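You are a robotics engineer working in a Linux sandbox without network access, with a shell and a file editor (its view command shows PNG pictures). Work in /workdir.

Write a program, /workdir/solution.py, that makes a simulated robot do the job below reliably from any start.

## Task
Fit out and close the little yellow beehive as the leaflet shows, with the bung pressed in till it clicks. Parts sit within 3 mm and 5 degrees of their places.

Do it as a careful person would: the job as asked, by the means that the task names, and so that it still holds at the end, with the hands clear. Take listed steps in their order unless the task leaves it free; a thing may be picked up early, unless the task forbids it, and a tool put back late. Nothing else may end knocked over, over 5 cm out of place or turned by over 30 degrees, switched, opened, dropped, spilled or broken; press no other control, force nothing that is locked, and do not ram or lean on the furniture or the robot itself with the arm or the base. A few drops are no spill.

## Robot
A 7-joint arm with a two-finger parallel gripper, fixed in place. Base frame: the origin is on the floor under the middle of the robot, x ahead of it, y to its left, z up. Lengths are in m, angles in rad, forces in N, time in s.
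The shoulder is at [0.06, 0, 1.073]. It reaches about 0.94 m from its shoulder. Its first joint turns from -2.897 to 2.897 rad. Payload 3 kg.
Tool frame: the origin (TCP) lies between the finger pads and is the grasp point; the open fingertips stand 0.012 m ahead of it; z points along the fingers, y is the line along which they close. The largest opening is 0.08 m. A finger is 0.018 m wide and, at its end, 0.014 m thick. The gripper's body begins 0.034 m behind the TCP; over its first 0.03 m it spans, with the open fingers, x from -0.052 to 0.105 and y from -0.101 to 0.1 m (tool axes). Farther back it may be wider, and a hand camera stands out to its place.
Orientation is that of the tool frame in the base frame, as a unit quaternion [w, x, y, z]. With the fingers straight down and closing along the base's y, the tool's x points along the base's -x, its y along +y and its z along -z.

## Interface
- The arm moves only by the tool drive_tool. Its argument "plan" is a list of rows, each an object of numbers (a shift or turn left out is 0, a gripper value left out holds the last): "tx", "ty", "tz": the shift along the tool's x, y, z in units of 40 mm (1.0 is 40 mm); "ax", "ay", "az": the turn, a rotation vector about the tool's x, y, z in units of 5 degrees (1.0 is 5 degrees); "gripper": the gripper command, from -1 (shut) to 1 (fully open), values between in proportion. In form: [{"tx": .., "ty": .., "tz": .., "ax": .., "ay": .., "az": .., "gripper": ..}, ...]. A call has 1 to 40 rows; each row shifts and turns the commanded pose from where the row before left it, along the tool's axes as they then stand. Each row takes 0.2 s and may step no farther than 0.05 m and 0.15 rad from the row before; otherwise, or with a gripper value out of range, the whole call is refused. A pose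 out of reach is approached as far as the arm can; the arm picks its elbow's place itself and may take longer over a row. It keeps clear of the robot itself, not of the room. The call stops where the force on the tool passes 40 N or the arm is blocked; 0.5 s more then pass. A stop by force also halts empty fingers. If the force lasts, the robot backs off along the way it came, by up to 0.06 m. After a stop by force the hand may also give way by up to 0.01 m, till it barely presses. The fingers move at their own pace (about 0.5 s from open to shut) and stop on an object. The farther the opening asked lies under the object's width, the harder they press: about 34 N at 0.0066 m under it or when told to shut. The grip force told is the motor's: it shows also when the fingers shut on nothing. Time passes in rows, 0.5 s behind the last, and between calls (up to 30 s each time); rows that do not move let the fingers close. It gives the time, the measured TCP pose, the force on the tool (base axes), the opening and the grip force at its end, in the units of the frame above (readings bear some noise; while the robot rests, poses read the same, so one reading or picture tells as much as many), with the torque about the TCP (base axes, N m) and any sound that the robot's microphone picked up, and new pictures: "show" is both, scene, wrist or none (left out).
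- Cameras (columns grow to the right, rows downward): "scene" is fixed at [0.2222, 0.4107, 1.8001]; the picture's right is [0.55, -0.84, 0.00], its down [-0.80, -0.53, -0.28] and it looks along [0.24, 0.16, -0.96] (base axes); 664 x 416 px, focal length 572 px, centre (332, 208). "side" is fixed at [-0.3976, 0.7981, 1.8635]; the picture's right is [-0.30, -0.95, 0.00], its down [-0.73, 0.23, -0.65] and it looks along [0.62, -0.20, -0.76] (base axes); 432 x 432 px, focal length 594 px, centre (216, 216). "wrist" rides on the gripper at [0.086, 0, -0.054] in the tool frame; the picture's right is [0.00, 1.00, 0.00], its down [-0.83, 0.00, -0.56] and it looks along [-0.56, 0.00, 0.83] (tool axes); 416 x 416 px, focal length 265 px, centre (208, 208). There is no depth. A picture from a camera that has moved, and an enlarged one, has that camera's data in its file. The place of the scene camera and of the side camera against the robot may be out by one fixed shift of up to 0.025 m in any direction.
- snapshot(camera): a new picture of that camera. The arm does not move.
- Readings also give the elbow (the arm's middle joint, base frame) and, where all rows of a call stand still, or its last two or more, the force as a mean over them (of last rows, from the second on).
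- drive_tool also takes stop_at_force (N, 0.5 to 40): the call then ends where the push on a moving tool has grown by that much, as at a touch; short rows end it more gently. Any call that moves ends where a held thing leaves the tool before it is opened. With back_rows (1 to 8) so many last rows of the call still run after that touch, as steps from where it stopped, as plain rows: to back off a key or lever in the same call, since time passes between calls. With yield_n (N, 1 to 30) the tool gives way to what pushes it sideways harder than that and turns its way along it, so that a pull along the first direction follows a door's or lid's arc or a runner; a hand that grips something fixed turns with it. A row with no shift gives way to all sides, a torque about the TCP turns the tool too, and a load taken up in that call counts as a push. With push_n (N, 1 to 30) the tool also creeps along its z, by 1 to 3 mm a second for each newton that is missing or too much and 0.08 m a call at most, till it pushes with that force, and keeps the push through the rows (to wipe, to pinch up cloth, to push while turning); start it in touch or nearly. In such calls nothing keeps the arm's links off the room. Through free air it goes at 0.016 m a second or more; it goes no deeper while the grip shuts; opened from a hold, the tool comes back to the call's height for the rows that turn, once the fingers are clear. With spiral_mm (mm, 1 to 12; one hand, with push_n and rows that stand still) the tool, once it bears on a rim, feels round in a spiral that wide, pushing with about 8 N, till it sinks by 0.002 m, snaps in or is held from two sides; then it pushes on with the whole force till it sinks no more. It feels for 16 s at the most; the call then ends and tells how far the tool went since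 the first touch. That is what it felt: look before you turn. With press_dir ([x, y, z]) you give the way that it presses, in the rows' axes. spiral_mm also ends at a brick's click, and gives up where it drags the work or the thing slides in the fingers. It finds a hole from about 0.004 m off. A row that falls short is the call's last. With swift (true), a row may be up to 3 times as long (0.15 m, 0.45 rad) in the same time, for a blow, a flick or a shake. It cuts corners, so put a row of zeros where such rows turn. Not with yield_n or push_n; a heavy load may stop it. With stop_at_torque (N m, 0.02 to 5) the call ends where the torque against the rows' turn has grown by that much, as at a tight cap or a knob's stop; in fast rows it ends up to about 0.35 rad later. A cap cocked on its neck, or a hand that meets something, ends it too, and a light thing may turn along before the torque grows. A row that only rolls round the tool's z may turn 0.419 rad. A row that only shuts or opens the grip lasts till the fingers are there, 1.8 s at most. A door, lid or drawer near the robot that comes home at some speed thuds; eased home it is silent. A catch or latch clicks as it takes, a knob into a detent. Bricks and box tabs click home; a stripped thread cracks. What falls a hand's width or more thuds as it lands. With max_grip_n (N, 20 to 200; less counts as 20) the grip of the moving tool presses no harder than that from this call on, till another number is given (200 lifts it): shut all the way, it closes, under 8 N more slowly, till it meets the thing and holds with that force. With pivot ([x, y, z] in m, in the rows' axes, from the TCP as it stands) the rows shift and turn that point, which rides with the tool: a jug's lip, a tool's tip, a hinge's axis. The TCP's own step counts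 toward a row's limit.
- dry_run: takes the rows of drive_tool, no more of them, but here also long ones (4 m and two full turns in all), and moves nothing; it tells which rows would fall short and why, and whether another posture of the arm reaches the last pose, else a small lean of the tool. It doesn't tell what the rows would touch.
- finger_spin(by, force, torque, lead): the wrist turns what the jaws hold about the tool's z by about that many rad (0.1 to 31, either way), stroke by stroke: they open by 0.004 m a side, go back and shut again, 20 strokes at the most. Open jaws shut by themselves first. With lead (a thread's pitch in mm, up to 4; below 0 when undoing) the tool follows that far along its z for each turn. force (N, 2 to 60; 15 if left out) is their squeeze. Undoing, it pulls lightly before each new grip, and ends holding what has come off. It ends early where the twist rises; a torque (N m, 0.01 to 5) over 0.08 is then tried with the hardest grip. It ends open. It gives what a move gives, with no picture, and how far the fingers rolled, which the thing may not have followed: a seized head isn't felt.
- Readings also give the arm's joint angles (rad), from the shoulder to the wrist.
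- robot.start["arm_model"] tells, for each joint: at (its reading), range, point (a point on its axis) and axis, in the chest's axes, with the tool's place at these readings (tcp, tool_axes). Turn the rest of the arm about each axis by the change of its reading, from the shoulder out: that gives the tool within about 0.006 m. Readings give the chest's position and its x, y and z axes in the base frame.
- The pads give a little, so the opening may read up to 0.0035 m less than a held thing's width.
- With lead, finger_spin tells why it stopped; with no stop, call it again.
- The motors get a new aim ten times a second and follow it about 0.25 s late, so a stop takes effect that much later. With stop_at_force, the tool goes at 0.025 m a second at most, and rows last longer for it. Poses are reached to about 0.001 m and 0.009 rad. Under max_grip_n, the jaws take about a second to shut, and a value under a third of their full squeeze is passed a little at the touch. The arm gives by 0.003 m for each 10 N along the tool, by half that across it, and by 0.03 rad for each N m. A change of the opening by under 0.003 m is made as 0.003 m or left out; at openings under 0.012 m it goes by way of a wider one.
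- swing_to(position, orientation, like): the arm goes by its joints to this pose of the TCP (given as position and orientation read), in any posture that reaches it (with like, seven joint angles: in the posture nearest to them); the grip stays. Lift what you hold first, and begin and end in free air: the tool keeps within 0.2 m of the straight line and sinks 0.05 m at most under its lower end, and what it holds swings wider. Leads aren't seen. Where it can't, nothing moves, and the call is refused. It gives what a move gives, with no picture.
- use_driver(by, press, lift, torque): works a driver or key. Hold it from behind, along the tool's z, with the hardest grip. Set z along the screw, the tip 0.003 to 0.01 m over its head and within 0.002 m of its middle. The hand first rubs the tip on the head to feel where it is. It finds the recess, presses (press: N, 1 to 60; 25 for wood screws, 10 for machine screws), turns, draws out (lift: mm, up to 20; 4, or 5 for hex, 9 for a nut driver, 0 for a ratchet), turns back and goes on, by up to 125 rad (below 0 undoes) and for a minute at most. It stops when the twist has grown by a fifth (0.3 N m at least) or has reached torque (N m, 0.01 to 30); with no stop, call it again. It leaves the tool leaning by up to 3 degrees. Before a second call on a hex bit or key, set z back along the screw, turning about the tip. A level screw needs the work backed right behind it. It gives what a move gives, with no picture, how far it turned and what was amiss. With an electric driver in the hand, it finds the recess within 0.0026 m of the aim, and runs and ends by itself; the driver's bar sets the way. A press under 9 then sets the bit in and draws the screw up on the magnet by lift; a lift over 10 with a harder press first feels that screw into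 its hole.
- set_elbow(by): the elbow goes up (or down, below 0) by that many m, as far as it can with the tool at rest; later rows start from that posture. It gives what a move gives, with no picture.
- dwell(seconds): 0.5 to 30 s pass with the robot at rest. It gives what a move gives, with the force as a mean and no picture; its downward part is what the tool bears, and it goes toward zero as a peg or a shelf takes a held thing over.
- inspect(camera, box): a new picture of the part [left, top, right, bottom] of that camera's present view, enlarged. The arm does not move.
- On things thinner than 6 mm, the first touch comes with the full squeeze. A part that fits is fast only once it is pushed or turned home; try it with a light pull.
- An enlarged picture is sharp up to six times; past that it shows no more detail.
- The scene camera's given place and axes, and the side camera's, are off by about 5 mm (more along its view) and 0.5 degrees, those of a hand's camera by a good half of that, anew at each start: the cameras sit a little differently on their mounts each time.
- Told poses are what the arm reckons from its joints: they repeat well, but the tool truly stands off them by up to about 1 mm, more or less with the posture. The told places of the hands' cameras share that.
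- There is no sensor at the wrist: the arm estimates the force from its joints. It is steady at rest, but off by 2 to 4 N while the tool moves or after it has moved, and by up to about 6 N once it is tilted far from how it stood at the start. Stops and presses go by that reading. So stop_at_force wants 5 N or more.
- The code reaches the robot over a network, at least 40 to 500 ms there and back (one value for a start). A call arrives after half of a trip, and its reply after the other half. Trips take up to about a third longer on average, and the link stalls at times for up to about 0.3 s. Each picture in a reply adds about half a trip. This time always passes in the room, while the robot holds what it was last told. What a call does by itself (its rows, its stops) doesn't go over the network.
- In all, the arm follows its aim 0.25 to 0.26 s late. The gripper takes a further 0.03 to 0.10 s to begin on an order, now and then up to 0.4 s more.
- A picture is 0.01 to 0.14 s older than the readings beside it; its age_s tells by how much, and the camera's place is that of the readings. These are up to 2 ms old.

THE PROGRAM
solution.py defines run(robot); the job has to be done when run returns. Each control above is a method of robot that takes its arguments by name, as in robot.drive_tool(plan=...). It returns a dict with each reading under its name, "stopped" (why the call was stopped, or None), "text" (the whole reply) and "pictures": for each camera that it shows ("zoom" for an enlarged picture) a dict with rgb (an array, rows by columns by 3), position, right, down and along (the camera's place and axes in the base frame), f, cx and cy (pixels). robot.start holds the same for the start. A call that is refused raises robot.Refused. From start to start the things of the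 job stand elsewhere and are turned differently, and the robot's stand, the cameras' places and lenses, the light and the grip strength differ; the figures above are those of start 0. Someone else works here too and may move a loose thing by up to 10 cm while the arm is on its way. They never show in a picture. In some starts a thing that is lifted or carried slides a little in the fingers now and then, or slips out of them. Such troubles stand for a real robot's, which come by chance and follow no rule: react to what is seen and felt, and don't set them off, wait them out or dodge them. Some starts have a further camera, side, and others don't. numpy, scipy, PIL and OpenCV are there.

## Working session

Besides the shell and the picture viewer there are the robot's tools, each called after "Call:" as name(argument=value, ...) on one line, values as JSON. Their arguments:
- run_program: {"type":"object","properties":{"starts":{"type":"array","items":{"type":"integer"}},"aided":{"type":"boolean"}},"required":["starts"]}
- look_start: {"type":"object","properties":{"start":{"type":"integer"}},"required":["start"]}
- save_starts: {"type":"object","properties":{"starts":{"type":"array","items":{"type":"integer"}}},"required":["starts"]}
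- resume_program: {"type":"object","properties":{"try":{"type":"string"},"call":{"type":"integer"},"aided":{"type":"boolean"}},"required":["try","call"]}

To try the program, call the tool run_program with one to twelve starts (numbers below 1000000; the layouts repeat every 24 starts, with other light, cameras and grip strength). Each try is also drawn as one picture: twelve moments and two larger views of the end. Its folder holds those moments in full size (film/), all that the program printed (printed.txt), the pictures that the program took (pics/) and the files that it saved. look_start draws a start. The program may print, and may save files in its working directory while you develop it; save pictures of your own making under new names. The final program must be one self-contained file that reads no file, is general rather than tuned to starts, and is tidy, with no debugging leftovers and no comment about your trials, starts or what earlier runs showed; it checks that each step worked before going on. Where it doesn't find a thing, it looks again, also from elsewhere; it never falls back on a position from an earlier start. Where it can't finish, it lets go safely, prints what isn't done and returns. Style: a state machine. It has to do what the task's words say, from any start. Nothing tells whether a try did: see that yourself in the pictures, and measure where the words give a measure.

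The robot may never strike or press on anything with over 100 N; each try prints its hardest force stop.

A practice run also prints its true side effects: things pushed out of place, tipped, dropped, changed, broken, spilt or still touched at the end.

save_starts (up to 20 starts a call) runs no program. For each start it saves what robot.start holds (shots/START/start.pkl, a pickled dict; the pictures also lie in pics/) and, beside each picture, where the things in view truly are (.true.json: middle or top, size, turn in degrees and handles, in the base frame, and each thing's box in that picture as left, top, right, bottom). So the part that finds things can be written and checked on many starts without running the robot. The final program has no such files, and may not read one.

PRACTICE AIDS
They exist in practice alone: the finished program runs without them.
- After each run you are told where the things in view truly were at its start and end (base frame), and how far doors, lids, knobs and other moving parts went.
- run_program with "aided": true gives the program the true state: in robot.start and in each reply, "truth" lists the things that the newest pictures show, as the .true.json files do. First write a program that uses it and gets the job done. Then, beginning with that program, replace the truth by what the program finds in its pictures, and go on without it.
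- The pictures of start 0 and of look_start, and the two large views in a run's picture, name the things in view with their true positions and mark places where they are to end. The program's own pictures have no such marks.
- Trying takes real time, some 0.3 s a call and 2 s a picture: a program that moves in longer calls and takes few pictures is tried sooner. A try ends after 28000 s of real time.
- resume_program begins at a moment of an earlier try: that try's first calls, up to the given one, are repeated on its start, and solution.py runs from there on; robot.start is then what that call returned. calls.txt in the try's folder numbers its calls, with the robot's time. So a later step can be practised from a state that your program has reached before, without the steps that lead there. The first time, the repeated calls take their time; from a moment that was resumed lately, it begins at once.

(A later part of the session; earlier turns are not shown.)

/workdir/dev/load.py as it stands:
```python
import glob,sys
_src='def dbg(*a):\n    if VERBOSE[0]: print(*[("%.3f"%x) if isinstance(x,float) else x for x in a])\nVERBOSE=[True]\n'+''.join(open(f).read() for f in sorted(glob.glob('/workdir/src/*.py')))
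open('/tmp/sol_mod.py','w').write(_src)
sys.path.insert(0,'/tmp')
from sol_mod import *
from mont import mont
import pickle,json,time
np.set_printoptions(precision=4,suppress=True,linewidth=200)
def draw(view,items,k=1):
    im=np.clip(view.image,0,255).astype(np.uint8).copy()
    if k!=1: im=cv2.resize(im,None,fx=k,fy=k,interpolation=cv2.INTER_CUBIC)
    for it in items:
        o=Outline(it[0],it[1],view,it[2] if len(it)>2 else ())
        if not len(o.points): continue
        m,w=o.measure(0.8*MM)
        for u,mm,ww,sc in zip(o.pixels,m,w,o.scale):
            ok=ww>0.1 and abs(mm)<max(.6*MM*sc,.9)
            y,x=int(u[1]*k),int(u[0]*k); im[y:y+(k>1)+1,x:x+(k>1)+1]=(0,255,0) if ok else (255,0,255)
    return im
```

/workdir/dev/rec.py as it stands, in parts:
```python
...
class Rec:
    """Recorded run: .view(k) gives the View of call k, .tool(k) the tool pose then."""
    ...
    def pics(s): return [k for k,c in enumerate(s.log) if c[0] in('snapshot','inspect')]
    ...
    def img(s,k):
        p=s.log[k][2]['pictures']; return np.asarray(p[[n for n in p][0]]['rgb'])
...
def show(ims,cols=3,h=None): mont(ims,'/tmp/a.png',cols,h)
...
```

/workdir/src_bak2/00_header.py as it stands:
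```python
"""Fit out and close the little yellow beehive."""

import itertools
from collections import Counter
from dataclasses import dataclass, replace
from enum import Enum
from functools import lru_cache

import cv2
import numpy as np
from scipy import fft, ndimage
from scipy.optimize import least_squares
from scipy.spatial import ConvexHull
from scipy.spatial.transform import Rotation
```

```bash
cd /workdir/dev; for r in 24 26 33 35; do echo "--- $r"; grep "SLIPPED\|FOUND\|plan \|UNREACH\|GIVE\|CLEAR" ../runs/026_start$r/log.txt | grep -v "== SLIP" | sed 's/  */ /g' | cut -c1-170 | head -13; done; cat > /tmp/t.py <<'E'
from rec import *
ims=[]
for d,ks in (('026_start24',(57,61)),('026_start26',(213,217)),('026_start33',(52,57)),('026_start35',(90,94))):
    R=Rec(d); P=R.pics()
    ims+=[R.img(max(p for p in P if p<=k)) for k in ks]
show(ims,4,400)
E
PYTHONPATH=$PYTHONPATH:. python /tmp/t.py
```

```text
--- 24
[23] plan 0.366 [-0. -0.8 81.1] tilt 8 entry [-0. 0. 0. -0. 0. 0.] drop 0.000
[46] SLIPPED [137. -74. 111.]
[61] FOUND! 0.747 1.168 [ 177.9 2.1 54.3 -161.6 0.6 79.3] middle [0.5578 0.4981 0.7675] lean 127.663
[61] == GIVE_UP queen excluder
--- 26
[24] plan 0.056 [-0. -1.2 81.6] tilt 12 entry [ 0. 0. -0. 0. 0. 0.] drop 0.000
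[68] plan 0.303 [-0.8 0. 82.1] tilt 8 entry [0. 0. 0. 0. 0. 0.] drop 0.000
[90] SLIPPED [140. -37. 116.]
[104] FOUND! 0.760 0.978 [ 4.2 -178. 20.5 -126.5 -1.6 -127.2] middle [0.3999 0.4036 0.7613] lean 89.754
[104] plan 3.017 [ 3.7 0. 80.6] tilt -24 entry [ 0. 0. 0. 0. -0. 0.] drop 0.000 STAGING [-125. -125. -1. 0. -0. 0.] lean 0.000
[133] plan 0.387 [-0.8 0. 82.1] tilt 8 entry [0. 0. 0. 0. 0. 0.] drop 0.000
[182] plan 2.175 [-0. 0.8 85.1] tilt -8 entry [ 0. 0. 0. 0. -0. 0.] drop 0.014
[202] SLIPPED [212. 63. 119.]
[217] FOUND! 0.778 0.255 [ 127.4 41.6 84. 26.5 -178. -0.2] middle [0.6105 0.5017 0.782 ] lean 179.825
[217] == GIVE_UP comb frame 1
--- 33
[24] plan 0.530 [-0. -1.2 81.6] tilt 12 entry [ 0. 0. -0. 0. 0. 0.] drop 0.000
[42] SLIPPED [150. -56. 115.]
[57] FOUND! 0.566 1.680 [ 147. -159.3 1.6 12.8 -89.1 12.6] middle [0.5141 0.155 0.742 ] lean 89.814
[64] FOUND! 0.329 0.402 [268.3 -64.5 27.9 2.6 -90.3 2.3] middle [0.6727 0.1442 0.7679] lean 90.338
[70] FOUND! 0.272 -0.054 [ 282.7 -120.8 7.3 -74. -0.1 160.4] middle [0.6529 0.0893 0.7761] lean 49.498
[83] FOUND! 0.492 1.679 [ 147.1 -158.9 2.2 118.1 17. -118.2] middle [0.5143 0.1549 0.7425] lean 89.914
[89] FOUND! 0.332 -0.325 [ 179.7 -72.2 1.9 0.3 -0.3 -176.5] middle [0.6375 0.1723 0.7861] lean 0.301
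[96] FOUND! 0.298 -0.002 [-326.4 -187.1 37. 26.4 -45.7 169.6] middle [0.1917 0.4254 0.8135] lean 34.543
[110] FOUND! 0.574 1.685 [ 147.2 -159.2 0.7 12.5 -88.1 13.5] middle [0.5142 0.1547 0.742 ] lean 88.664
[116] FOUND! 0.268 0.199 [ 176. -70.5 26. -39.4 1.2 -172.2] middle [0.6496 0.1624 0.8058] lean 25.774
[123] FOUND! 0.309 -0.012 [-311.9 -170.3 66.6 -17.2 70.9 -15.3] middle [0.2528 0.4238 0.8199] lean 72.689
[123] == GIVE_UP queen excluder
--- 35
[24] plan 0.603 [-0. -1.2 81.6] tilt 12 entry [ 0. 0. -0. 0. 0. 0.] drop 0.000
[63] plan 0.258 [-0.8 0. 82.1] tilt 8 entry [0. 0. 0. 0. 0. 0.] drop 0.000
[80] SLIPPED [158. -56. 116.]
[94] FOUND! 0.793 0.695 [138.7 -62.2 18.6 -8.9 32.2 170.5] middle [0.5545 0.4342 0.799 ] lean 22.092
[94] plan 4.104 [ 0. 37.5 14. ] tilt 39 entry [-0. 0. -0. 0. 0. 0.] drop 0.000 STAGING [ 275. -100. -0. -0. 0. 45.] lean 10.000
[115] UNREACHED! row 28 (row 28: joint 5, 6 at its end (1 is at the shoulder); short by 0.005 m and 0.035 rad)
[117] UNREACHED! row 1 (row 1: joint 5, 6 at its end (1 is at the shoulder); short by 0.008 m and 0.017 rad)
[118] UNREACHED! row 5 (row 5: joint 5, 6 at its end (1 is at the shoulder); short by 0.009 m and 0.017 rad)
[119] UNREACHED! row 3 (row 3: joint 5, 6 at its end (1 is at the shoulder); short by 0.016 m and 0.017 rad)
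[120] UNREACHED! row 4 (row 4: joint 5, 6 at its end (1 is at the shoulder); short by 0.008 m and 0.017 rad)
[121] UNREACHED! row 2 (row 2: joint 5, 6 at its end (1 is at the shoulder); short by 0.009 m and 0.017 rad)
[122] UNREACHED! row 4 (row 4: joint 5, 6 at its end (1 is at the shoulder); short by 0.008 m and 0.017 rad)
[123] UNREACHED! row 2 (row 2: joint 5, 6 at its end (1 is at the shoulder); short by 0.016 m and 0.017 rad)
```

View /tmp/a.png

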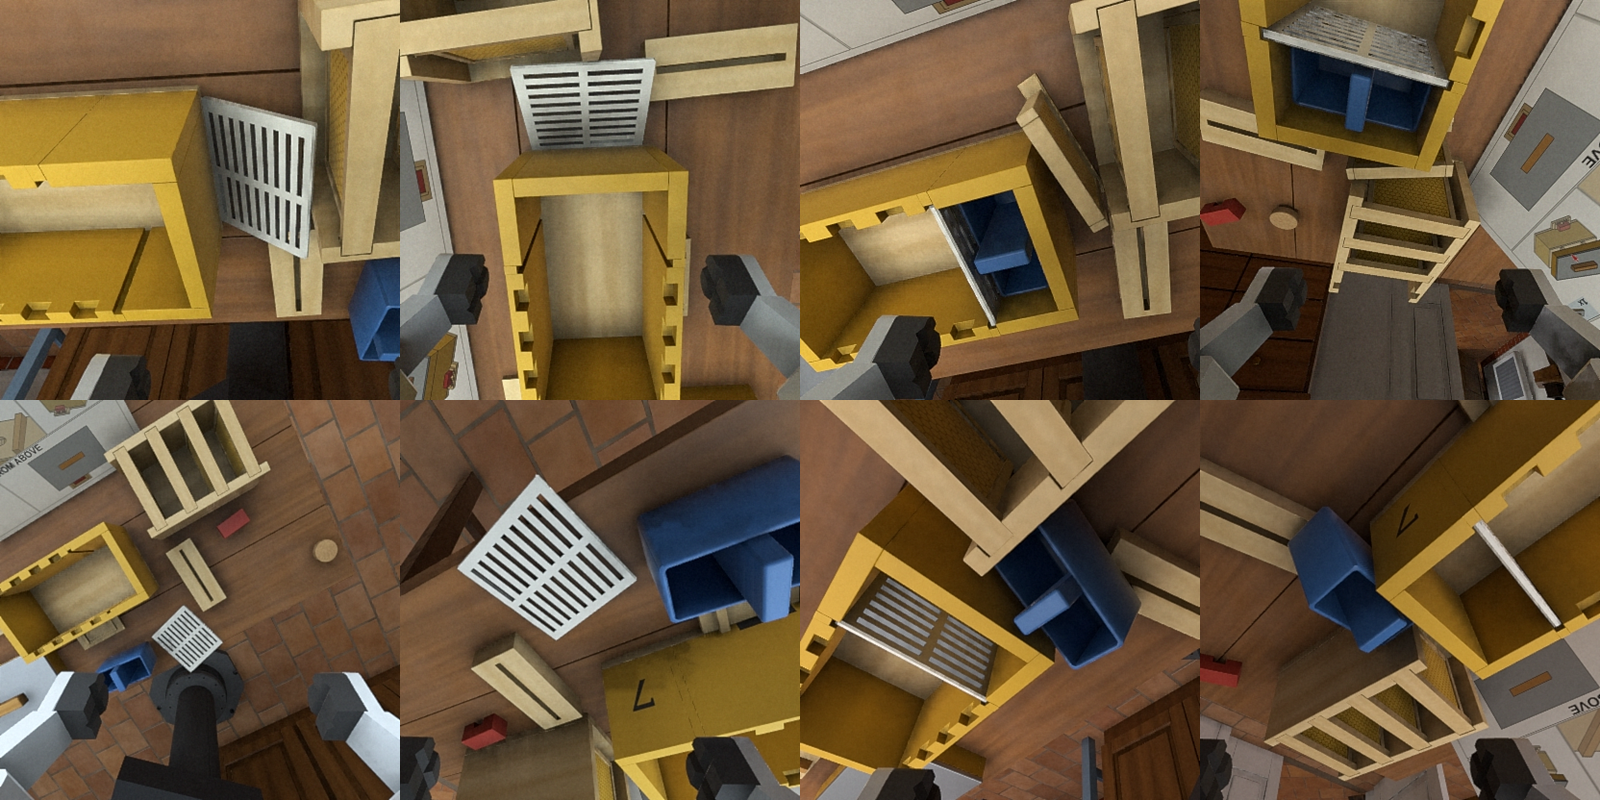

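```bash
cd /workdir; wc -l src/*; cat src/00_header.py src/10_geometry.py src/20_shapes.py
```

```text
    16 src/00_header.py
   163 src/10_geometry.py
   146 src/20_shapes.py
   324 src/30_vision.py
   210 src/35_lost.py
   244 src/40_arm.py
   224 src/50_bench.py
   249 src/60_steps.py
   519 src/70_machine.py
  2095 total
"""Fit out and close the little yellow beehive."""

import itertools
from collections import Counter
from contextlib import contextmanager
from dataclasses import dataclass, replace
from enum import Enum
from functools import lru_cache

import cv2
import numpy as np
from scipy import fft, ndimage
from scipy.optimize import least_squares
from scipy.spatial import ConvexHull
from scipy.spatial.transform import Rotation

MM = 1e-3
DEG = np.pi / 180


# ----------------------------------------------------------------------------
# Poses (4 x 4 matrices) and boxes ([low corner, high corner])
# ----------------------------------------------------------------------------

def first(pair):
    return pair[0]


def second(pair):
    return pair[1]


def pose(rotation=None, position=(0, 0, 0)):
    T = np.eye(4)
    if rotation is not None:
        T[:3, :3] = rotation
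    T[:3, 3] = position
    return T


def shift(x=0.0, y=0.0, z=0.0):
    return pose(None, (x, y, z))


def turn(x=0.0, y=0.0, z=0.0):
    return pose(Rotation.from_rotvec([x, y, z]).as_matrix())


def upright(position, yaw):
    return shift(*position) @ turn(z=yaw)


def inverse(T):
    return np.linalg.inv(T)


def apply(T, points):
    return np.asarray(points) @ T[:3, :3].T + T[:3, 3]


def yaw_of(T):
    return np.arctan2(T[1, 0], T[0, 0])


def lean_of(T):
    return np.arccos(np.clip(T[2, 2], -1, 1))


def unit(vector):
    return vector / np.linalg.norm(vector)


def rotvec(R):
    return Rotation.from_matrix(R).as_rotvec()


def wrap(angle, period=2 * np.pi):
    return (angle + period / 2) % period - period / 2


def at_mm(*place):
    return shift(*np.array(place) * MM)


def nudged(T, axes, change):
    """T after a shift and a turn (six numbers) along and about the frame `axes`."""
    return axes @ shift(*change[:3]) @ turn(*change[3:]) @ inverse(axes) @ T


def offset(T, reference):
    """Shift and turn (six numbers) of T in the frame `reference`."""
    relative = inverse(reference) @ T
    return np.r_[relative[:3, 3], rotvec(relative[:3, :3])]


def angle_between(A, B):
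    return np.linalg.norm(offset(A, B)[3:])


def between(A, B, share):
    """The pose that share of the way from A to B."""
    rotation = turn(*share * rotvec(A[:3, :3].T @ B[:3, :3]))[:3, :3]
    return pose(A[:3, :3] @ rotation, A[:3, 3] + share * (B[:3, 3] - A[:3, 3]))


def raised(T, by):
    return shift(z=by) @ T


def plumb(T):
    """The frame T turned about its y till its z points as straight down as it can; as it is if its y is steep."""
    across = T[:3, 1]
    down = unit(across[2] * across - [0, 0, 1]) if abs(across[2]) < 0.7 else T[:3, 2]
    return pose(np.c_[np.cross(across, down), across, down], T[:3, 3])


def boxes_mm(*spans):
    """Boxes from rows of (x0, x1, y0, y1, z0, z1) in mm."""
    spans = np.sort(np.array(spans, float).reshape(-1, 3, 2), axis=2)
    return spans.transpose(0, 2, 1) * MM


def entering(starts, rays, boxes):
    """After how many of its lengths each ray meets the first of the boxes (infinite if it meets none)."""
    rays = np.where(np.abs(rays) < 1e-9, 1e-9, rays)[..., None, :]
    low = (boxes[:, 0] + 2e-5 - starts[..., None, :]) / rays
    high = (boxes[:, 1] - 2e-5 - starts[..., None, :]) / rays
    enter, leave = np.minimum(low, high).max(-1), np.maximum(low, high).min(-1)
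    return np.where((enter < leave) & (leave > 0), enter, np.inf).min(-1)


def cast(starts, rays, solids):
    """The same for a list of (pose, boxes)."""
    return np.min([entering(apply(inverse(T), starts), rays @ T[:3, :3], boxes) for T, boxes in solids], axis=0)


def hidden(points, eye, boxes):
    """Which points have one of the boxes between them and the eye."""
    return entering(points, eye - points, boxes) < 1


def lowest(T, boxes):
    middles, halves = apply(T, boxes.mean(1)), (boxes[:, 1] - boxes[:, 0]) / 2
    return (middles[:, 2] - halves @ np.abs(T[2, :3])).min()


class Obstacles:
    """A list of (pose, boxes), laid out for measuring the room that is left beside them."""

    def __init__(self, solids):
        self.axes = np.concatenate([np.tile(T[:3, :3].T, (len(boxes), 1, 1)) for T, boxes in solids])
        self.middles = np.concatenate([apply(T, boxes.mean(1)) for T, boxes in solids])
        self.halves = np.concatenate([boxes[:, 1] - boxes[:, 0] for _, boxes in solids]) / 2

    def clearance(self, T, boxes):
        """The least distance of boxes at T from them, by separating axes (below 0: they overlap)."""
        theirs, middles = self.axes @ T[:3, :3], (self.middles - T[:3, 3]) @ T[:3, :3]
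        ours = np.broadcast_to(np.eye(3), theirs.shape)
        axes = np.hstack([ours, theirs, np.cross(ours[:, :, None], theirs[:, None]).reshape(-1, 9, 3)])
        length = np.linalg.norm(axes, axis=2, keepdims=True)
        axes = np.where(length > 1e-3, axes / np.maximum(length, 1e-3), (1, 0, 0))
        apart = (np.abs(axes @ boxes.mean(1).T - axes @ middles[..., None])
                 - np.abs(axes) @ (boxes[:, 1] - boxes[:, 0]).T / 2
                 - np.abs(axes @ theirs.transpose(0, 2, 1)) @ self.halves[..., None])
        return apart.max(1).min()

    def distance(self, points):
        """The least distance of the points from them."""
        local = (points - self.middles[:, None]) @ self.axes.transpose(0, 2, 1)
        return np.linalg.norm(np.maximum(np.abs(local) - self.halves[:, None], 0), axis=2).min()


def distance(points, T, boxes):
    """Distance of each point from a set of boxes."""
    local = apply(inverse(T), points)[:, None]
    outside = np.maximum(np.maximum(boxes[None, :, 0] - local, local - boxes[None, :, 1]), 0)
    return np.linalg.norm(outside, axis=2).min(1)


# ----------------------------------------------------------------------------
# The kit. Each shape has its origin under its middle, z up; measures are in mm.
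# ----------------------------------------------------------------------------

class Shape:
    """A body made of boxes, with points along its edges and the coloured face it is found by.

    rings: round edges as (radius, height). face: a level face as (colour, height, outline),
    the outline being a radius or a list of (x0, x1, y0, y1). hull: its boxes for collisions.
    blind: boxes that hide edges and have none. symmetry: how often it looks alike in a full turn.
    """

    def __init__(self, spans, face=None, rings=(), hull=None, blind=(), step=3.0, least=1, symmetry=2):
        self.boxes = boxes_mm(*spans, *blind)
        self.hull = self.boxes if hull is None else boxes_mm(*hull)
        self.face, self.symmetry = face, symmetry
        self.low, self.high = self.hull[:, 0].min(0), self.hull[:, 1].max(0)
        self.middle = (self.low + self.high) / 2
        self.radius = np.linalg.norm(self.high - self.low) / 2
        edges = list(self._box_edges(boxes_mm(*spans), step * MM, least))
        for radius, height in rings:
            angle = np.arange(0, 2 * np.pi, step / 2 / radius)
            c, s, zero = np.cos(angle), np.sin(angle), np.zeros_like(angle)
            level = np.c_[zero, zero, zero + (1 if height == max(h for _, h in rings) else -1)]
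            edges.append((np.c_[radius * c, radius * s, zero + height] * MM, np.c_[-s, c, zero],
                          np.stack([level, np.c_[c, s, zero]], axis=1)))
        self.points, self.tangents, self.faces = (np.concatenate(part) for part in zip(*edges))

    def corners(self, T, margin=0.0):
        return apply(T, list(itertools.product(*zip(self.low - margin, self.high + margin))))

    def alike(self, T):
        """The poses in which it looks as it does at T."""
        return [T @ turn(z=2 * np.pi * k / self.symmetry) for k in range(self.symmetry)]

    def skin(self):
        """Points spread over its hull, each with its outward normal scaled by the area that it stands for."""
        points, areas, axes = [], [], np.eye(3)
        for box, along, side in itertools.product(self.hull, range(3), (0, 1)):
            size = box[1] - box[0]
            counts = np.where(axes[along], 1, np.ceil(size * 5 / self.radius)).astype(int)
            shares = (np.indices(counts).reshape(3, -1).T + 0.5) / counts
            shares[:, along] = side
            points.append(box[0] + shares * size)
            areas.append(np.tile((2 * side - 1) * axes[along] * size.prod() / size[along] / len(shares), (len(shares), 1)))
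        points, areas = np.vstack(points), np.vstack(areas)
        outside = distance(points + MM * np.sign(areas), np.eye(4), self.hull) > 0
        return points[outside], areas[outside]

    def _box_edges(self, boxes, step, least):
        """Points along the outer edges of the boxes, with their directions and the normals of their two faces."""
        axes = np.eye(3)
        for box, along, i, j in itertools.product(boxes, range(3), (0, 1), (0, 1)):
            u, v = (along + 1) % 3, (along + 2) % 3
            count = max(least, int((box[1, along] - box[0, along]) / step))
            share = np.outer((np.arange(count) + 0.5) / count, axes[along]) + i * axes[u] + j * axes[v]
            points = box[0] + share * (box[1] - box[0])
            filled = 0
            for du, dv in itertools.product((-5e-5, 5e-5), repeat=2):
                probe = (points + du * axes[u] + dv * axes[v])[:, None]
                filled += ((probe > self.boxes[:, 0]) & (probe < self.boxes[:, 1])).all(2).any(1)
            keep = filled == 1
            faces = [(2 * i - 1) * axes[u], (2 * j - 1) * axes[v]]
            yield points[keep], np.tile(axes[along], (keep.sum(), 1)), np.tile(faces, (keep.sum(), 1, 1))


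def nearest_turn(poses, T):
    return min(poses, key=lambda P: angle_between(P, T))


def strayed(shape, A, B):
    """How far the shape's corners move from one pose to the other."""
    return np.linalg.norm(shape.corners(A) - shape.corners(B), axis=1).max()


NOTCH_X = (22, -12, -46, -80)       # frame notches along the hive
SLOT_X = 46                         # excluder slot
CRADLE = (-30, -73)                 # the entrance block's place on the landing board
RACK_X = (-70.5, -23.5, 23.5, 70.5)  # frame notches along the frame holder


def notched_walls(half_length, floor, notches, half_width):
    """The two long walls of the hive or the frame holder, with notches for the frames' lugs."""
    cuts = sorted(x + side * half_width for x in notches for side in (-1, 1))
    ends = [-half_length] + cuts + [half_length]
    spans = []
    for s in (-1, 1):
        spans.append((-half_length, half_length, s * 56, s * 60, floor, 100))
        for k, (a, b) in enumerate(zip(ends, ends[1:])):
            spans.append((a, b, s * 48.2, s * 56, floor, 91 if k % 2 else 100))
    return spans


def hive_shape():
    walls = notched_walls(109, 10, NOTCH_X, 8.8)
    spans = [span for span in walls if not (span[0] > 0 and span[1] == 109)]
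    x = CRADLE[0]
    for s in (-1, 1):
        spans += [(NOTCH_X[0] + 8.8, SLOT_X - 3.2, s * 48.2, s * 56, 10, 100),
                  (SLOT_X - 3.2, SLOT_X + 3.2, s * 52, s * 56, 10, 100),
                  (SLOT_X + 3.2, 109, s * 48.2, s * 56, 10, 100),
                  (s * 97.3, s * 109, -48.2, 48.2, 10, 100),
                  (x + s * 26.2, x + s * 32.4, -89.6, -60, 10, 16)]
    spans += [(-109, 109, -60, 60, 0, 10), (x - 45, x + 45, -96, -60, 0, 10),
              (x - 26.2, x + 26.2, -89.6, -86, 10, 13)]
    rim = [(-109, 109, 48, 60), (-109, 109, -60, -48), (-109, -97, -60, 60), (97, 109, -60, 60)]
    return Shape(spans, ("yellow", 100, rim),
                 hull=[(*wall, 0, 100) for wall in rim] + [(x - 45, x + 45, -96, -60, 0, 16), (-97, 97, -48, 48, 0, 10)],
                 symmetry=1)


def rack_shape(filled):
    """The frame holder with the top bars of the frames that hang at these places."""
    walls = [(-90, 90, 48, 60), (-90, 90, -60, -48)]
    bars = [(x - 8, x + 8, -55, 55) for x in filled]
    spans = notched_walls(90, 8, [x for x in RACK_X if x not in filled], 8.8) + [(-90, 90, -60, 60, 0, 8)]
    return Shape(spans + [(*bar, 91, 99) for bar in bars], ("pale", 100, walls + bars),
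                 hull=[(*wall, 0, 100) for wall in walls] + [(-90, 90, -48, 48, 0, 8)],
                 blind=[(x - 6, x + 6, -44, 44, 15, 92) for x in filled])


HIVE = hive_shape()
EMPTY_STAND = Shape([(-24, 24, -60, 60, 0, 22)], ("pale", 22, [(-24, 24, -60, 60)]))
FULL_STAND = Shape([(-24, 24, -60, 60, 0, 22)], ("white", 93, [(-2, 2, -51, 51)]), hull=[(-24, 24, -60, 60, 0, 22)],
                   blind=[(-6, 6, -52, 52, 22, 93)])
EXCLUDER = Shape([(-2.25, 2.25, -50.8, 50.8, 0, 88)], ("white", 88, [(-2, 2, -51, 51)]), step=5.0, least=14)
FEEDER = Shape([(-18.4, 18.4, -43.1, 43.1, 0, 3), (-17, 17, -5.95, 5.95, 3, 88),
                *[(s * 18.4, s * 20.3, -43.6, 43.6, 0, 66.3) for s in (-1, 1)],
                *[(-18.9, 18.9, s * 43.1, s * 45, 0, 66.3) for s in (-1, 1)]],
               ("blue", 55, [(-21, 21, -45, 45)]), hull=[(-21, 21, -45.5, 45.5, 0, 67), (-18, 18, -6, 6, 67, 88)])
FRAME = Shape([(-8.1, 8.1, -54.9, 54.9, 76, 83.9), (-5.9, 5.9, -43.8, 43.8, 0, 76)], ("pale", 84, [(-8, 8, -55, 55)]), least=14)
BLOCK = Shape([(-24.6, -7.2, -11.6, 11.6, 0, 22), (7.2, 24.6, -11.6, 11.6, 0, 22), (-7.2, 7.2, -11.6, 11.6, 9, 22)],
              ("red", 18, [(-25, 25, -12, 12)]), hull=[(-25, 25, -12, 12, 0, 22)], step=1.5)
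BOARD = Shape([(-109, 109, -60, 60, 0, 6), (-55.8, -42.4, -56, 56, 6, 20), (42.4, 55.8, -56, 56, 6, 20)],
              ("pale", 6, [(-109, 109, -60, 60)]), rings=[(13.5, 6.05)])
BUNG = Shape([], ("tan", 17, 18.5), rings=[(18.6, 17), (18.8, 6.3), (13.2, 0)], symmetry=24,
             hull=[(-18.5, 18.5, -9, 9, 0, 17.5), (-9, 9, -18.5, 18.5, 0, 17.5)],
             blind=[(-17, 17, -7, 7, 6.4, 16.9), (-7, 7, -17, 17, 6.4, 16.9), (-13, 13, -13, 13, 6.4, 16.9),
                    (-9, 9, -9, 9, 0.1, 6.4)])
ROOF = Shape([(-120.2, 120.2, -70.5, 70.5, 0, 36.5), (-49.2, 49.2, -9.8, 9.8, 36.5, 57)],
             ("white", 36, [(-120, 120, -71, 71)]), hull=[(-120.5, 120.5, -71.5, 71.5, 0, 37), (-50, 50, -10, 10, 37, 57)])
TABLE = Shape([(-3000, 3000, -3000, 3000, -100, 0)], step=1000)
LEAFLET = Shape([(-210, 210, 0, 1, 0, 297)], step=6.0, symmetry=1)
LEAFLET_LEAN = turn(x=-27 * DEG)
```

```bash
cd /workdir; cat src/40_arm.py src/50_bench.py
```

```text
# ----------------------------------------------------------------------------
# The arm: what it can reach, how it moves and how it takes pictures
# ----------------------------------------------------------------------------

HAND = boxes_mm((-30, 30, -102, 102, -130, -34), (-52, -30, -21, 21, -85, -40), (30, 80, -7, 7, -112, -66),
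                (75, 112, -14, 14, -85, -45), (-60, 60, -60, 60, -290, -130))
FINGER_TIP, FINGER_HALF_WIDTH, WIDE_OPEN = 12 * MM, 9 * MM, 80 * MM
ROW_KEYS = ("tx", "ty", "tz", "ax", "ay", "az")
ROW_UNITS = np.array([40 * MM] * 3 + [5 * DEG] * 3)
TOUCH = 6.5     # N: a push that counts as contact


@lru_cache
def fingers(opening):
    half = opening / 2 / MM
    return boxes_mm(*[span for s in (-1, 1) for span in ((-9, 9, s * half, s * (half + 14), -10, 12),
                                                         (-11, 11, s * half, s * (half + 27), -34, -10))])


def hand_pose(position, heading, tilt):
    """Fingers down, the camera on the side `heading`, the fingertips swung that way by `tilt`."""
    return upright(position, heading) @ turn(x=np.pi) @ turn(y=tilt)


def backed(tool, by):
    """The tool's pose drawn upward between the planes of its finger pads."""
    return shift(*-by * plumb(tool)[:3, 2]) @ tool


def divided(A, B, length, angle):
    """Even steps from A to B, of at most that length and angle."""
    way = offset(B, A)
    count = int(max(np.linalg.norm(way[:3]) / length, np.linalg.norm(way[3:]) / angle)) + 1
    return [between(A, B, k / count) for k in range(1, count + 1)]


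def eased(count):
    """Shares of a way for so many rows, slow at both ends."""
    return 0.5 - 0.5 * np.cos(np.pi * np.arange(1, count + 1) / count)


class Reach:
    """The arm's geometry with the elbow held high."""

    def __init__(self, start):
        model = start["arm_model"]
        points = np.array(model["point"])
        self.shoulder = start["chest position"] + points[1] @ start["chest axes"]
        self.upper_arm, self.forearm = (np.linalg.norm(points[a] - points[b]) for a, b in ((3, 1), (4, 3)))
        self.wrist_back = (model["tcp"] - points[5]) @ model["axis"][6]
        self.wrist_side = np.linalg.norm(np.cross(model["tcp"] - points[5], model["axis"][6]))
        self.ranges = np.array(model["range"])

    def posture(self, T):
        """Wrist, elbow and the last joint's angle for a pose of the tool."""
        flange, elbow = apply(T, (0, 0, -self.wrist_back)), self.shoulder
        for _ in range(3):
            inward = unit((elbow - flange) @ T[:3, :2])
            wrist = flange + self.wrist_side * T[:3, :2] @ inward
            span = np.linalg.norm(wrist - self.shoulder)
            along = (wrist - self.shoulder) / span
            out = (span ** 2 + self.upper_arm ** 2 - self.forearm ** 2) / (2 * span)
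            up = np.sqrt(max(self.upper_arm ** 2 - out ** 2, 0)) * unit([0, 0, 1] - along[2] * along)
            elbow = self.shoulder + out * along + up
        middle = self.ranges[6].mean()
        return wrist, elbow, middle + wrap(-np.arctan2(inward[1], inward[0]) - middle)

    def core(self, T):
        """Points inside the wrist and the forearm, which are about 0.05 m thicker than these."""
        wrist, elbow, _ = self.posture(T)
        side = 0.05 * unit(np.cross(T[:3, 2], elbow - wrist))
        line = np.linspace(wrist, elbow, 9)
        return np.vstack([line, line[:4] + side, line[:4] - side])

    def spare(self, T):
        """How much farther the arm could stretch and fold (m), its last joint turn and its wrist straighten (rad)."""
        wrist, elbow, spin = self.posture(T)
        out = unit((T[:3, 3] - self.shoulder) * [1, 1, 0])
        stretch = self.upper_arm + self.forearm - 6 * MM - np.linalg.norm(wrist - self.shoulder)
        bend = np.arctan2((wrist - elbow) @ out, (elbow - wrist)[2]) - np.arctan2(T[:3, 2] @ out, -T[2, 2])
        turn_left = min(spin - self.ranges[6, 0], self.ranges[6, 1] - spin)
        return stretch, (wrist - self.shoulder) @ out - 0.21, turn_left, bend

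    def bearing(self, point):
        return np.arctan2(*(point - self.shoulder)[1::-1])

    def drawn_in(self, T, margin=5 * MM):
        """The pose, shifted level toward the robot, or away from it, as far as the arm needs to get there."""
        inward = unit((self.shoulder - T[:3, 3]) * [1, 1, 0])
        for _ in range(3):
            stretch, fold = self.spare(T)[:2]
            T = shift(*inward * (max(margin - stretch, 0) - max(margin - fold, 0))) @ T
        return T

    def crossing(self, A, B, step=0.025):
        """Poses from A to B, turning the way round that the last joint allows."""
        normal = np.cross(A[:3, 2], B[:3, 2])
        swing = normal * np.arctan2(np.linalg.norm(normal), A[:3, 2] @ B[:3, 2]) / max(np.linalg.norm(normal), 1e-9)
        untwisted = pose(turn(*swing)[:3, :3] @ A[:3, :3], B[:3, 3])
        short, ways = yaw_of(inverse(untwisted) @ B), []
        for twist in (short, short - 2 * np.pi * np.sign(short)):
            count = np.linalg.norm((B - A)[:3, 3]) / step + (abs(twist) + np.linalg.norm(swing)) / 0.09
            ways.append([self.drawn_in(between(A, untwisted, share) @ turn(z=share * twist), 0)
                         for share in eased(int(count) + 2)])
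        return max(ways, key=lambda way: min(0.02, *(self.spare(T)[2] for T in way)))


class Slipped(Exception):
    """The held part has left the fingers."""


class Blocked(Exception):
    """A move through what should be free air has met something."""


class Arm:
    """The robot with its last readings. `aim` is the commanded pose, `tool` the measured one."""

    def __init__(self, robot):
        self.robot = robot
        self.reach = Reach(robot.start)
        self.load = None        # the width of what the fingers hold
        self.heard = ""
        self.note(robot.start)
        self.aim = self.tool
        self.lens = View(robot.start["pictures"]["wrist"])
        self.lens_place = inverse(self.tool) @ self.lens.told
        self.mount = np.eye(4)  # how the hand camera truly sits against its told place

    def note(self, reply):
        w, x, y, z = reply["orientation"]
        self.tool = pose(Rotation.from_quat([x, y, z, w]).as_matrix(), reply["position"])
        self.width, self.elbow = reply["width"], np.array(reply["elbow"])
        self.force, self.joints = np.array(reply["force"]), np.array(reply["joint angles"])
        self.heard += str(reply.get("heard", ""))
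        if self.load and (self.width < 0.5 * self.load or "left the tool" in str(reply.get("stopped"))):
            self.load = None
            self.aim = self.tool
            raise Slipped

    def drive(self, poses, **options):
        """Run through the poses, one row each; False if the move was cut short."""
        poses = [T for A, B in zip([self.aim] + poses, poses) for T in divided(A, B, 0.048, 0.145)]
        for begin in range(0, len(poses), 40):
            chunk = poses[begin:begin + 40]
            rows = [dict(zip(ROW_KEYS, map(float, offset(B, A) / ROW_UNITS)))
                    for A, B in zip([self.aim] + chunk, chunk)]
            reply = self.robot.drive_tool(plan=rows, **options)
            self.note(reply)
            if "out of reach" in reply["text"] and np.abs(offset(chunk[-1], self.tool) / MM_DEG).max() > 3:
                self.aim = self.tool
                return False
            if reply["stopped"]:
                nearest = min(chunk, key=lambda T: np.linalg.norm(offset(T, self.tool) / ROW_UNITS))
                self.aim = pose(nearest[:3, :3], self.tool[:3, 3])
                return False
            self.aim = chunk[-1]
        return True

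    def fly(self, poses):
        if not self.drive(poses):
            raise Blocked

    def move(self, target, step=0.02):
        way = offset(target, self.aim)
        count = int(np.linalg.norm(way[:3]) / step + np.linalg.norm(way[3:]) / 0.08) + 1
        if np.abs(way).max() > 1e-4:
            self.fly([between(self.aim, target, share) for share in eased(count)])

    def rise(self, by, step=0.02):
        if by > 0:
            self.move(self.reach.drawn_in(raised(self.aim, by), 0), step)

    def cross(self, target):
        self.fly(self.reach.crossing(self.aim, target))
        self.lift_elbow()

    def lift_elbow(self):
        if self.elbow[2] < self.reach.posture(self.tool)[1][2] - 0.025:
            self.note(self.robot.set_elbow(by=0.3))

    def cramped(self):
        """Whether the wrist has turned over, or a joint stands at its end."""
        return abs(self.joints[4]) > 100 * DEG or np.abs(self.joints[:, None] - self.reach.ranges).min() < 0.04

    def unwind(self, height):
        """Go up to this height, and there by the joints into the usual posture."""
        self.drive([self.reach.drawn_in(T) for T in divided(self.aim, raised(self.aim, height - self.aim[2, 3]), 0.015, 1)])
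        bearing = self.reach.bearing(self.tool[:3, 3])
        T = hand_pose(apply(upright(self.reach.shoulder * [1, 1, 0], bearing), (0.55, 0, height)), bearing, 10 * DEG)
        self.note(self.robot.swing_to(position=T[:3, 3].tolist(), like=[float(bearing), 0, 0, 2, 0, 1, -np.pi],
                                      orientation=np.roll(Rotation.from_matrix(T[:3, :3]).as_quat(), 1).tolist()))
        self.aim = self.tool

    def feel(self, target, step=2 * MM, force=TOUCH):
        """Go in short rows until something is touched; False if something was."""
        return self.drive(divided(self.aim, target, step, 0.03), stop_at_force=force)

    def settle(self, target):
        """Come down onto the target in small steps, each taking out half of the arm's lag; False at a touch."""
        heights = np.array([6, 4.5, 3, 1.5, 0, 0, 0, 0, 0]) * MM
        if not self.feel(backed(target, heights[0]), 3 * MM):
            return False
        for height, lower in zip(heights, heights[1:]):
            miss = (backed(target, height) - self.tool)[:3, 3]
            if height == 0 and np.linalg.norm(miss * [1, 1, 0.5]) < 0.35 * MM:
                break
            if not self.feel(backed(shift(*0.5 * miss) @ self.aim, lower - height), 4 * MM):
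                return False
        return True

    def open(self, opening):
        self.load = None
        self.note(self.robot.drive_tool(plan=[{"gripper": float(2 * opening / WIDE_OPEN - 1)}]))

    def shut(self):
        self.note(self.robot.drive_tool(plan=[{"gripper": -1.0}, {}]))

    def scene(self):
        return View(self.robot.snapshot(camera="scene")["pictures"]["scene"])

    def camera_at(self, tool):
        return tool @ self.lens_place @ self.mount

    def look(self, points=None):
        """A view through the hand camera, enlarged to these points if any are given."""
        cover = [(self.tool, fingers(self.width + 2 * MM) + [[-1.5 * MM], [1.5 * MM]] * np.array([1, 0, 1]))]
        if points is not None:
            self.lens.camera = self.camera_at(self.tool)
            pixels = np.clip(self.lens.project(points), 0, self.lens.size)
            side = np.clip(np.ptp(pixels, axis=0).max(), self.lens.size[0] / 5, self.lens.size[0])
            corner = np.clip((pixels.min(0) + pixels.max(0) - side) / 2, 0, self.lens.size - side)
            if side < 0.95 * self.lens.size[0]:
                reply = self.robot.inspect(camera="wrist", box=[float(v) for v in (*corner, *corner + side)])
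                return View(reply["pictures"]["zoom"], self.mount, cover)
        return View(self.robot.snapshot(camera="wrist")["pictures"]["wrist"], self.mount, cover)

    def view_pose(self, point, heading, tilt, distance):
        """The tool's pose that has the point at this distance, in the picture's middle above the fingers."""
        T = hand_pose((0, 0, 0), heading, tilt)
        ahead = apply(self.camera_at(T), distance * unit(np.array([0, -0.2, 1])))
        return self.reach.drawn_in(shift(*point - ahead) @ T)


# ----------------------------------------------------------------------------
# The bench: where the things are, and which poses of the arm keep clear of them
# ----------------------------------------------------------------------------

HEADROOM = 0.15     # the empty fingers travel at least this high over the table
LIFT = 0.11         # the hand has to be able to rise this far from where it takes or leaves a part


@dataclass(eq=False)
class Thing:
    name: str
    shape: Shape
    holder: "Thing" = None      # what it stands on or hangs in
    place: np.ndarray = None    # its pose there; None if that isn't known, or if the hand has it

    @property
    def pose(self):
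        ground = self.holder.pose if self.holder else np.eye(4)
        return None if ground is None or self.place is None else ground @ self.place

    @pose.setter
    def pose(self, T):
        self.place = inverse(self.holder.pose) @ T if self.holder else T

    @property
    def root(self):
        """The thing on the table that carries it, or itself."""
        return self.holder.root if self.holder and self.holder.holder else self


class Bench:
    def __init__(self, arm):
        self.arm = arm
        self.table = table = Thing("table", TABLE)  # its origin is where the hive first stood
        self.extent = None                          # the outline of the table's part that the kit took up
        self.hive = Thing("hive body", HIVE, table)
        self.leaflet = Thing("leaflet", LEAFLET, table)
        self.rack = Thing("frame holder", rack_shape(RACK_X), table)
        self.stand = Thing("excluder holder", FULL_STAND, table)
        self.excluder = Thing("queen excluder", EXCLUDER, self.stand, shift(z=5 * MM))
        self.frames = [Thing(f"comb frame {k}", FRAME, self.rack, shift(x * MM, 0, 15 * MM))
                       for k, x in enumerate(RACK_X, 1)]
        self.feeder = Thing("feeder", FEEDER, table)
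        self.block = Thing("entrance block", BLOCK, table)
        self.board = Thing("crown board", BOARD, table)
        self.bung = Thing("bung", BUNG, table)
        self.roof = Thing("roof", ROOF, table)
        self.holders = [self.rack, self.stand]
        self.loose = [self.rack, self.roof, self.board, self.stand, self.feeder, self.block, self.bung]
        self.things = [self.hive, self.leaflet, self.excluder, *self.frames, *self.loose]

    @property
    def floor(self):
        return self.table.pose[2, 3]

    def around(self, thing=None, exact=False, apart=False):
        """(pose, boxes) of all other known things; with `apart`, of none that the thing carries."""
        apart = apart or thing in self.holders      # these holders' shapes have what they hold
        return [(other.pose, other.shape.boxes if exact and other is self.hive else other.shape.hull)
                for other in self.things
                if other.pose is not None and other is not thing and not (apart and other.root is thing)]

    def topmost(self, thing):
        """What tells best, seen from above, where this thing is."""
        return next((cover for cover in (self.board, self.rack) if cover.holder is thing), thing)

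    def lodge(self, part, holder, place):
        """Note that a part has come to rest somewhere or, with no place, has left."""
        part.holder, part.place = holder, place
        self.rack.shape = rack_shape([x for frame, x in zip(self.frames, RACK_X) if frame.holder is self.rack])
        self.stand.shape = FULL_STAND if self.excluder.holder is self.stand else EMPTY_STAND

    def note_extent(self):
        corners = np.vstack([thing.shape.corners(thing.place) for thing in [self.hive, *self.loose]
                             if thing.place is not None])
        self.extent = ConvexHull(corners[:, :2]).equations

    def on_table(self, points, margin):
        """Whether all the points lie this far within the outline in which the table is known to be."""
        return (apply(inverse(self.table.pose), points)[:, :2] @ self.extent[:, :2].T + self.extent[:, 2]).max() < -margin

    # Finding

    def find(self, thing, views, middle, radius, hidden_by=()):
        """Look for an upright thing within `radius` of `middle`; what it rests on is taken to have moved with it."""
        shape, was, root = thing.shape, thing.pose, thing.root
        others = [*self.around(root, apart=True), *hidden_by]
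        spans = spans_for(shape, (18, 18, 0, 0, 0, 45) if shape is FEEDER else (10, 10, 0, 0, 0, 10))
        best, best_pose = (0.35 if shape is FEEDER else 0.56), None
        for view in views:
            for guess, score in spot(shape, view, self.floor if root is thing else was[2, 3], middle, radius, others, 3):
                if score > best:
                    guess = guess if was is None else nearest_turn([guess, guess @ turn(z=np.pi)], was)
                    T, backing = track(shape, guess, [view], spans, others=others)
                    if score * backing > best and Obstacles(others).clearance(T, shape.hull) > -6 * MM:
                        best, best_pose = score * backing, T
        dbg('find', thing.name, best_pose is not None, best)
        if best_pose is not None:
            root.pose = best_pose if was is None else nearest_turn(shape.alike(best_pose), was) @ inverse(was) @ root.pose
        return best_pose is not None

    def follow(self, thing, view, ranges=(10, 10, 0, 0, 0, 5), spread=ON_TABLE, axes=None, hidden_by=(), step=2 * MM):
        """Measure a thing's pose near where it was last seen; False if it isn't there.

        What it rests on is taken to have moved with it, unless that is one of the holders.
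        """
        others = [*self.around(thing, exact=True), *hidden_by]
        T, backing = track(thing.shape, thing.pose, [view], spans_for(thing.shape, ranges, step), spread, axes, others)
        dbg('follow', thing.name, backing, np.round(offset(T, thing.pose) / MM_DEG, 1), 'seen', Outline(thing.shape, T, view, others).share_seen)
        if backing > 0.55:
            moved = thing if thing.holder in self.holders else thing.root
            moved.pose = T @ inverse(thing.pose) @ moved.pose
        return backing > 0.55

    def adjust(self, thing, view, hidden_by):
        """Better the pose of a thing whose top is covered, by whatever edges of it the view shows."""
        others = [*self.around(thing, exact=True), *hidden_by]
        if len(Outline(thing.shape, thing.pose, view, others).points) > 60:
            T = fit(thing.shape, thing.pose, [view], BENEATH, 4 * MM, others=others)
            dbg('adjust', thing.name, support_aloft(thing.shape, T, [view], others, 0.6 * MM), np.round(offset(T, thing.pose) / MM_DEG, 1))
            if support_aloft(thing.shape, T, [view], others, 0.6 * MM) > 0.7:
                thing.root.pose = T @ inverse(thing.pose) @ thing.root.pose

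    def review(self, view, point):
        """Note any of the things round a point that the view shows in another place; True if there is one."""
        moved = False
        for root in [self.hive, *self.loose]:
            thing = self.topmost(root)
            was = thing.pose
            if was is None or root.holder is not self.table or lean_of(was) > 5 * DEG:
                continue
            if np.linalg.norm((was[:3, 3] - point)[:2]) < 0.3:
                others = self.around(root, apart=True)
                T = fit(thing.shape, was, [view], ON_TABLE, 4 * MM, others=others)
                if support(thing.shape, T, [view], others) < 0.45 and self.find(thing, [view], was[:3, 3], 0.13):
                    moved |= strayed(thing.shape, was, thing.pose) > 5 * MM
                    dbg('REVIEW', thing.name, strayed(thing.shape, was, thing.pose))
        return moved

    # Keeping clear

    def solids(self, thing=None, exact=False):
        return self.around(thing, exact) + [(self.table.pose, TABLE.hull)]

    def obstacles(self, thing=None):
        return Obstacles(self.solids(thing))

    def strain(self, tool, opening, obstacles, lift=0.0):
        """What speaks against a pose of the hand: 0 if nothing does, infinite if it can't be taken."""
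        def costs():
            yield shortfall(-tool[2, 2], -0.1, 0.65)
            yield shortfall(obstacles.clearance(tool, HAND), 1.5 * MM, 12 * MM)
            yield shortfall(obstacles.clearance(tool, fingers(opening)), 0.2 * MM, 3 * MM)
            stretch, fold, spin, bend = np.min([self.arm.reach.spare(raised(tool, z)) for z in {0, lift}], axis=0)
            yield shortfall(stretch, 0, 0.035) + shortfall(fold, 0, 0.07)
            yield shortfall(spin, 0.1, 0.5) + 2 * shortfall(bend, -0.45, 0.25)
            yield shortfall(obstacles.distance(self.arm.reach.core(tool)), 0.055, 0.11)

        total = 0.0
        for cost in costs():
            total += cost
            if np.isinf(total):
                break
        return total

    def travel(self, *stops, load=None):
        """Go up, across by way of the stops and down to the last of them.

        `load` is (pose in the tool's frame, boxes) of a held part, which goes slowly and no higher than it has to.
        """
        arm, obstacles = self.arm, self.obstacles()
        bodies = [(np.eye(4), np.vstack([HAND, fingers(arm.width)]))] + ([load] if load else [])
        margin, step = (14 * MM, 9 * MM) if load else (20 * MM, 25 * MM)
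        level = min(arm.aim[2, 3], stops[-1][2, 3]) if load else self.floor + HEADROOM + FINGER_TIP
        way = [raised(arm.aim, level - arm.aim[2, 3])]
        for stop in stops:
            way += arm.reach.crossing(way[-1], raised(stop, level - stop[2, 3]), step)

        def least_rise(tool):
            for rise in np.arange(0, 0.3, 6 * MM):
                there = arm.reach.drawn_in(raised(tool, rise), 0)
                if (all(obstacles.clearance(there @ T, boxes) > margin for T, boxes in bodies)
                        and obstacles.distance(arm.reach.core(there)) > 0.07):
                    return rise
            return rise

        rises = ndimage.maximum_filter1d([least_rise(tool) for tool in way], 3)
        rises[[0, -1]] = np.maximum(rises[[0, -1]], [arm.aim[2, 3] - level, stops[-1][2, 3] - level])
        rises = np.minimum(np.maximum.accumulate(rises), np.maximum.accumulate(rises[::-1])[::-1])
        rows = np.arange(len(way))
        rises = (rises - step * np.abs(rows[:, None] - rows)).max(1)
        way = [arm.reach.drawn_in(raised(tool, rise), 0) for tool, rise in zip(way, rises)]
        dbg('travel', len(way), np.round((level + rises[[0, len(way) // 2, -1]] - self.floor) / MM))
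        arm.move(way[0], step)
        arm.fly(way[1:])
        arm.lift_elbow()
        arm.move(stops[-1], step)

    def viewpoints(self, shape, T, others, far):
        """Poses of the tool from which a shape at T is seen well, the best first and each from another side."""
        arm, obstacles, options = self.arm, self.obstacles(), []
        for swing in np.arange(-180, 180, 30) * DEG:
            poses = []
            for tilt in np.array([-10, 5, 20]) * DEG:
                tool = arm.view_pose(apply(T, shape.middle), yaw_of(arm.aim) + swing, tilt, far)
                tool = arm.reach.drawn_in(raised(tool, max(self.floor + HEADROOM + 0.02 - tool[2, 3], 0)))
                arm.lens.camera = arm.camera_at(tool)
                outline = Outline(shape, T, arm.lens, [*others, (tool, fingers(WIDE_OPEN))])
                spin = abs(arm.reach.posture(tool)[2] - arm.reach.posture(arm.aim)[2])
                poses.append((0.1 * (spin + self.strain(tool, WIDE_OPEN, obstacles))
                              - outline.share_seen - 2 * outline.telling(), tool))
            options.append(min(poses, key=lambda option: option[0]))
        chosen = []
        for cost, tool in sorted(options, key=lambda option: option[0]):
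            if np.isfinite(cost) and all(abs(wrap(yaw_of(tool) - yaw_of(other))) > 80 * DEG for other in chosen):
                chosen.append(tool)
        return chosen


def shortfall(value, least, ample):
    """A cost that grows from 0 at an ample value to 3 at the least one, and is infinite below that."""
    return 3 * max((ample - value) / (ample - least), 0) ** 2 if value >= least else np.inf
```

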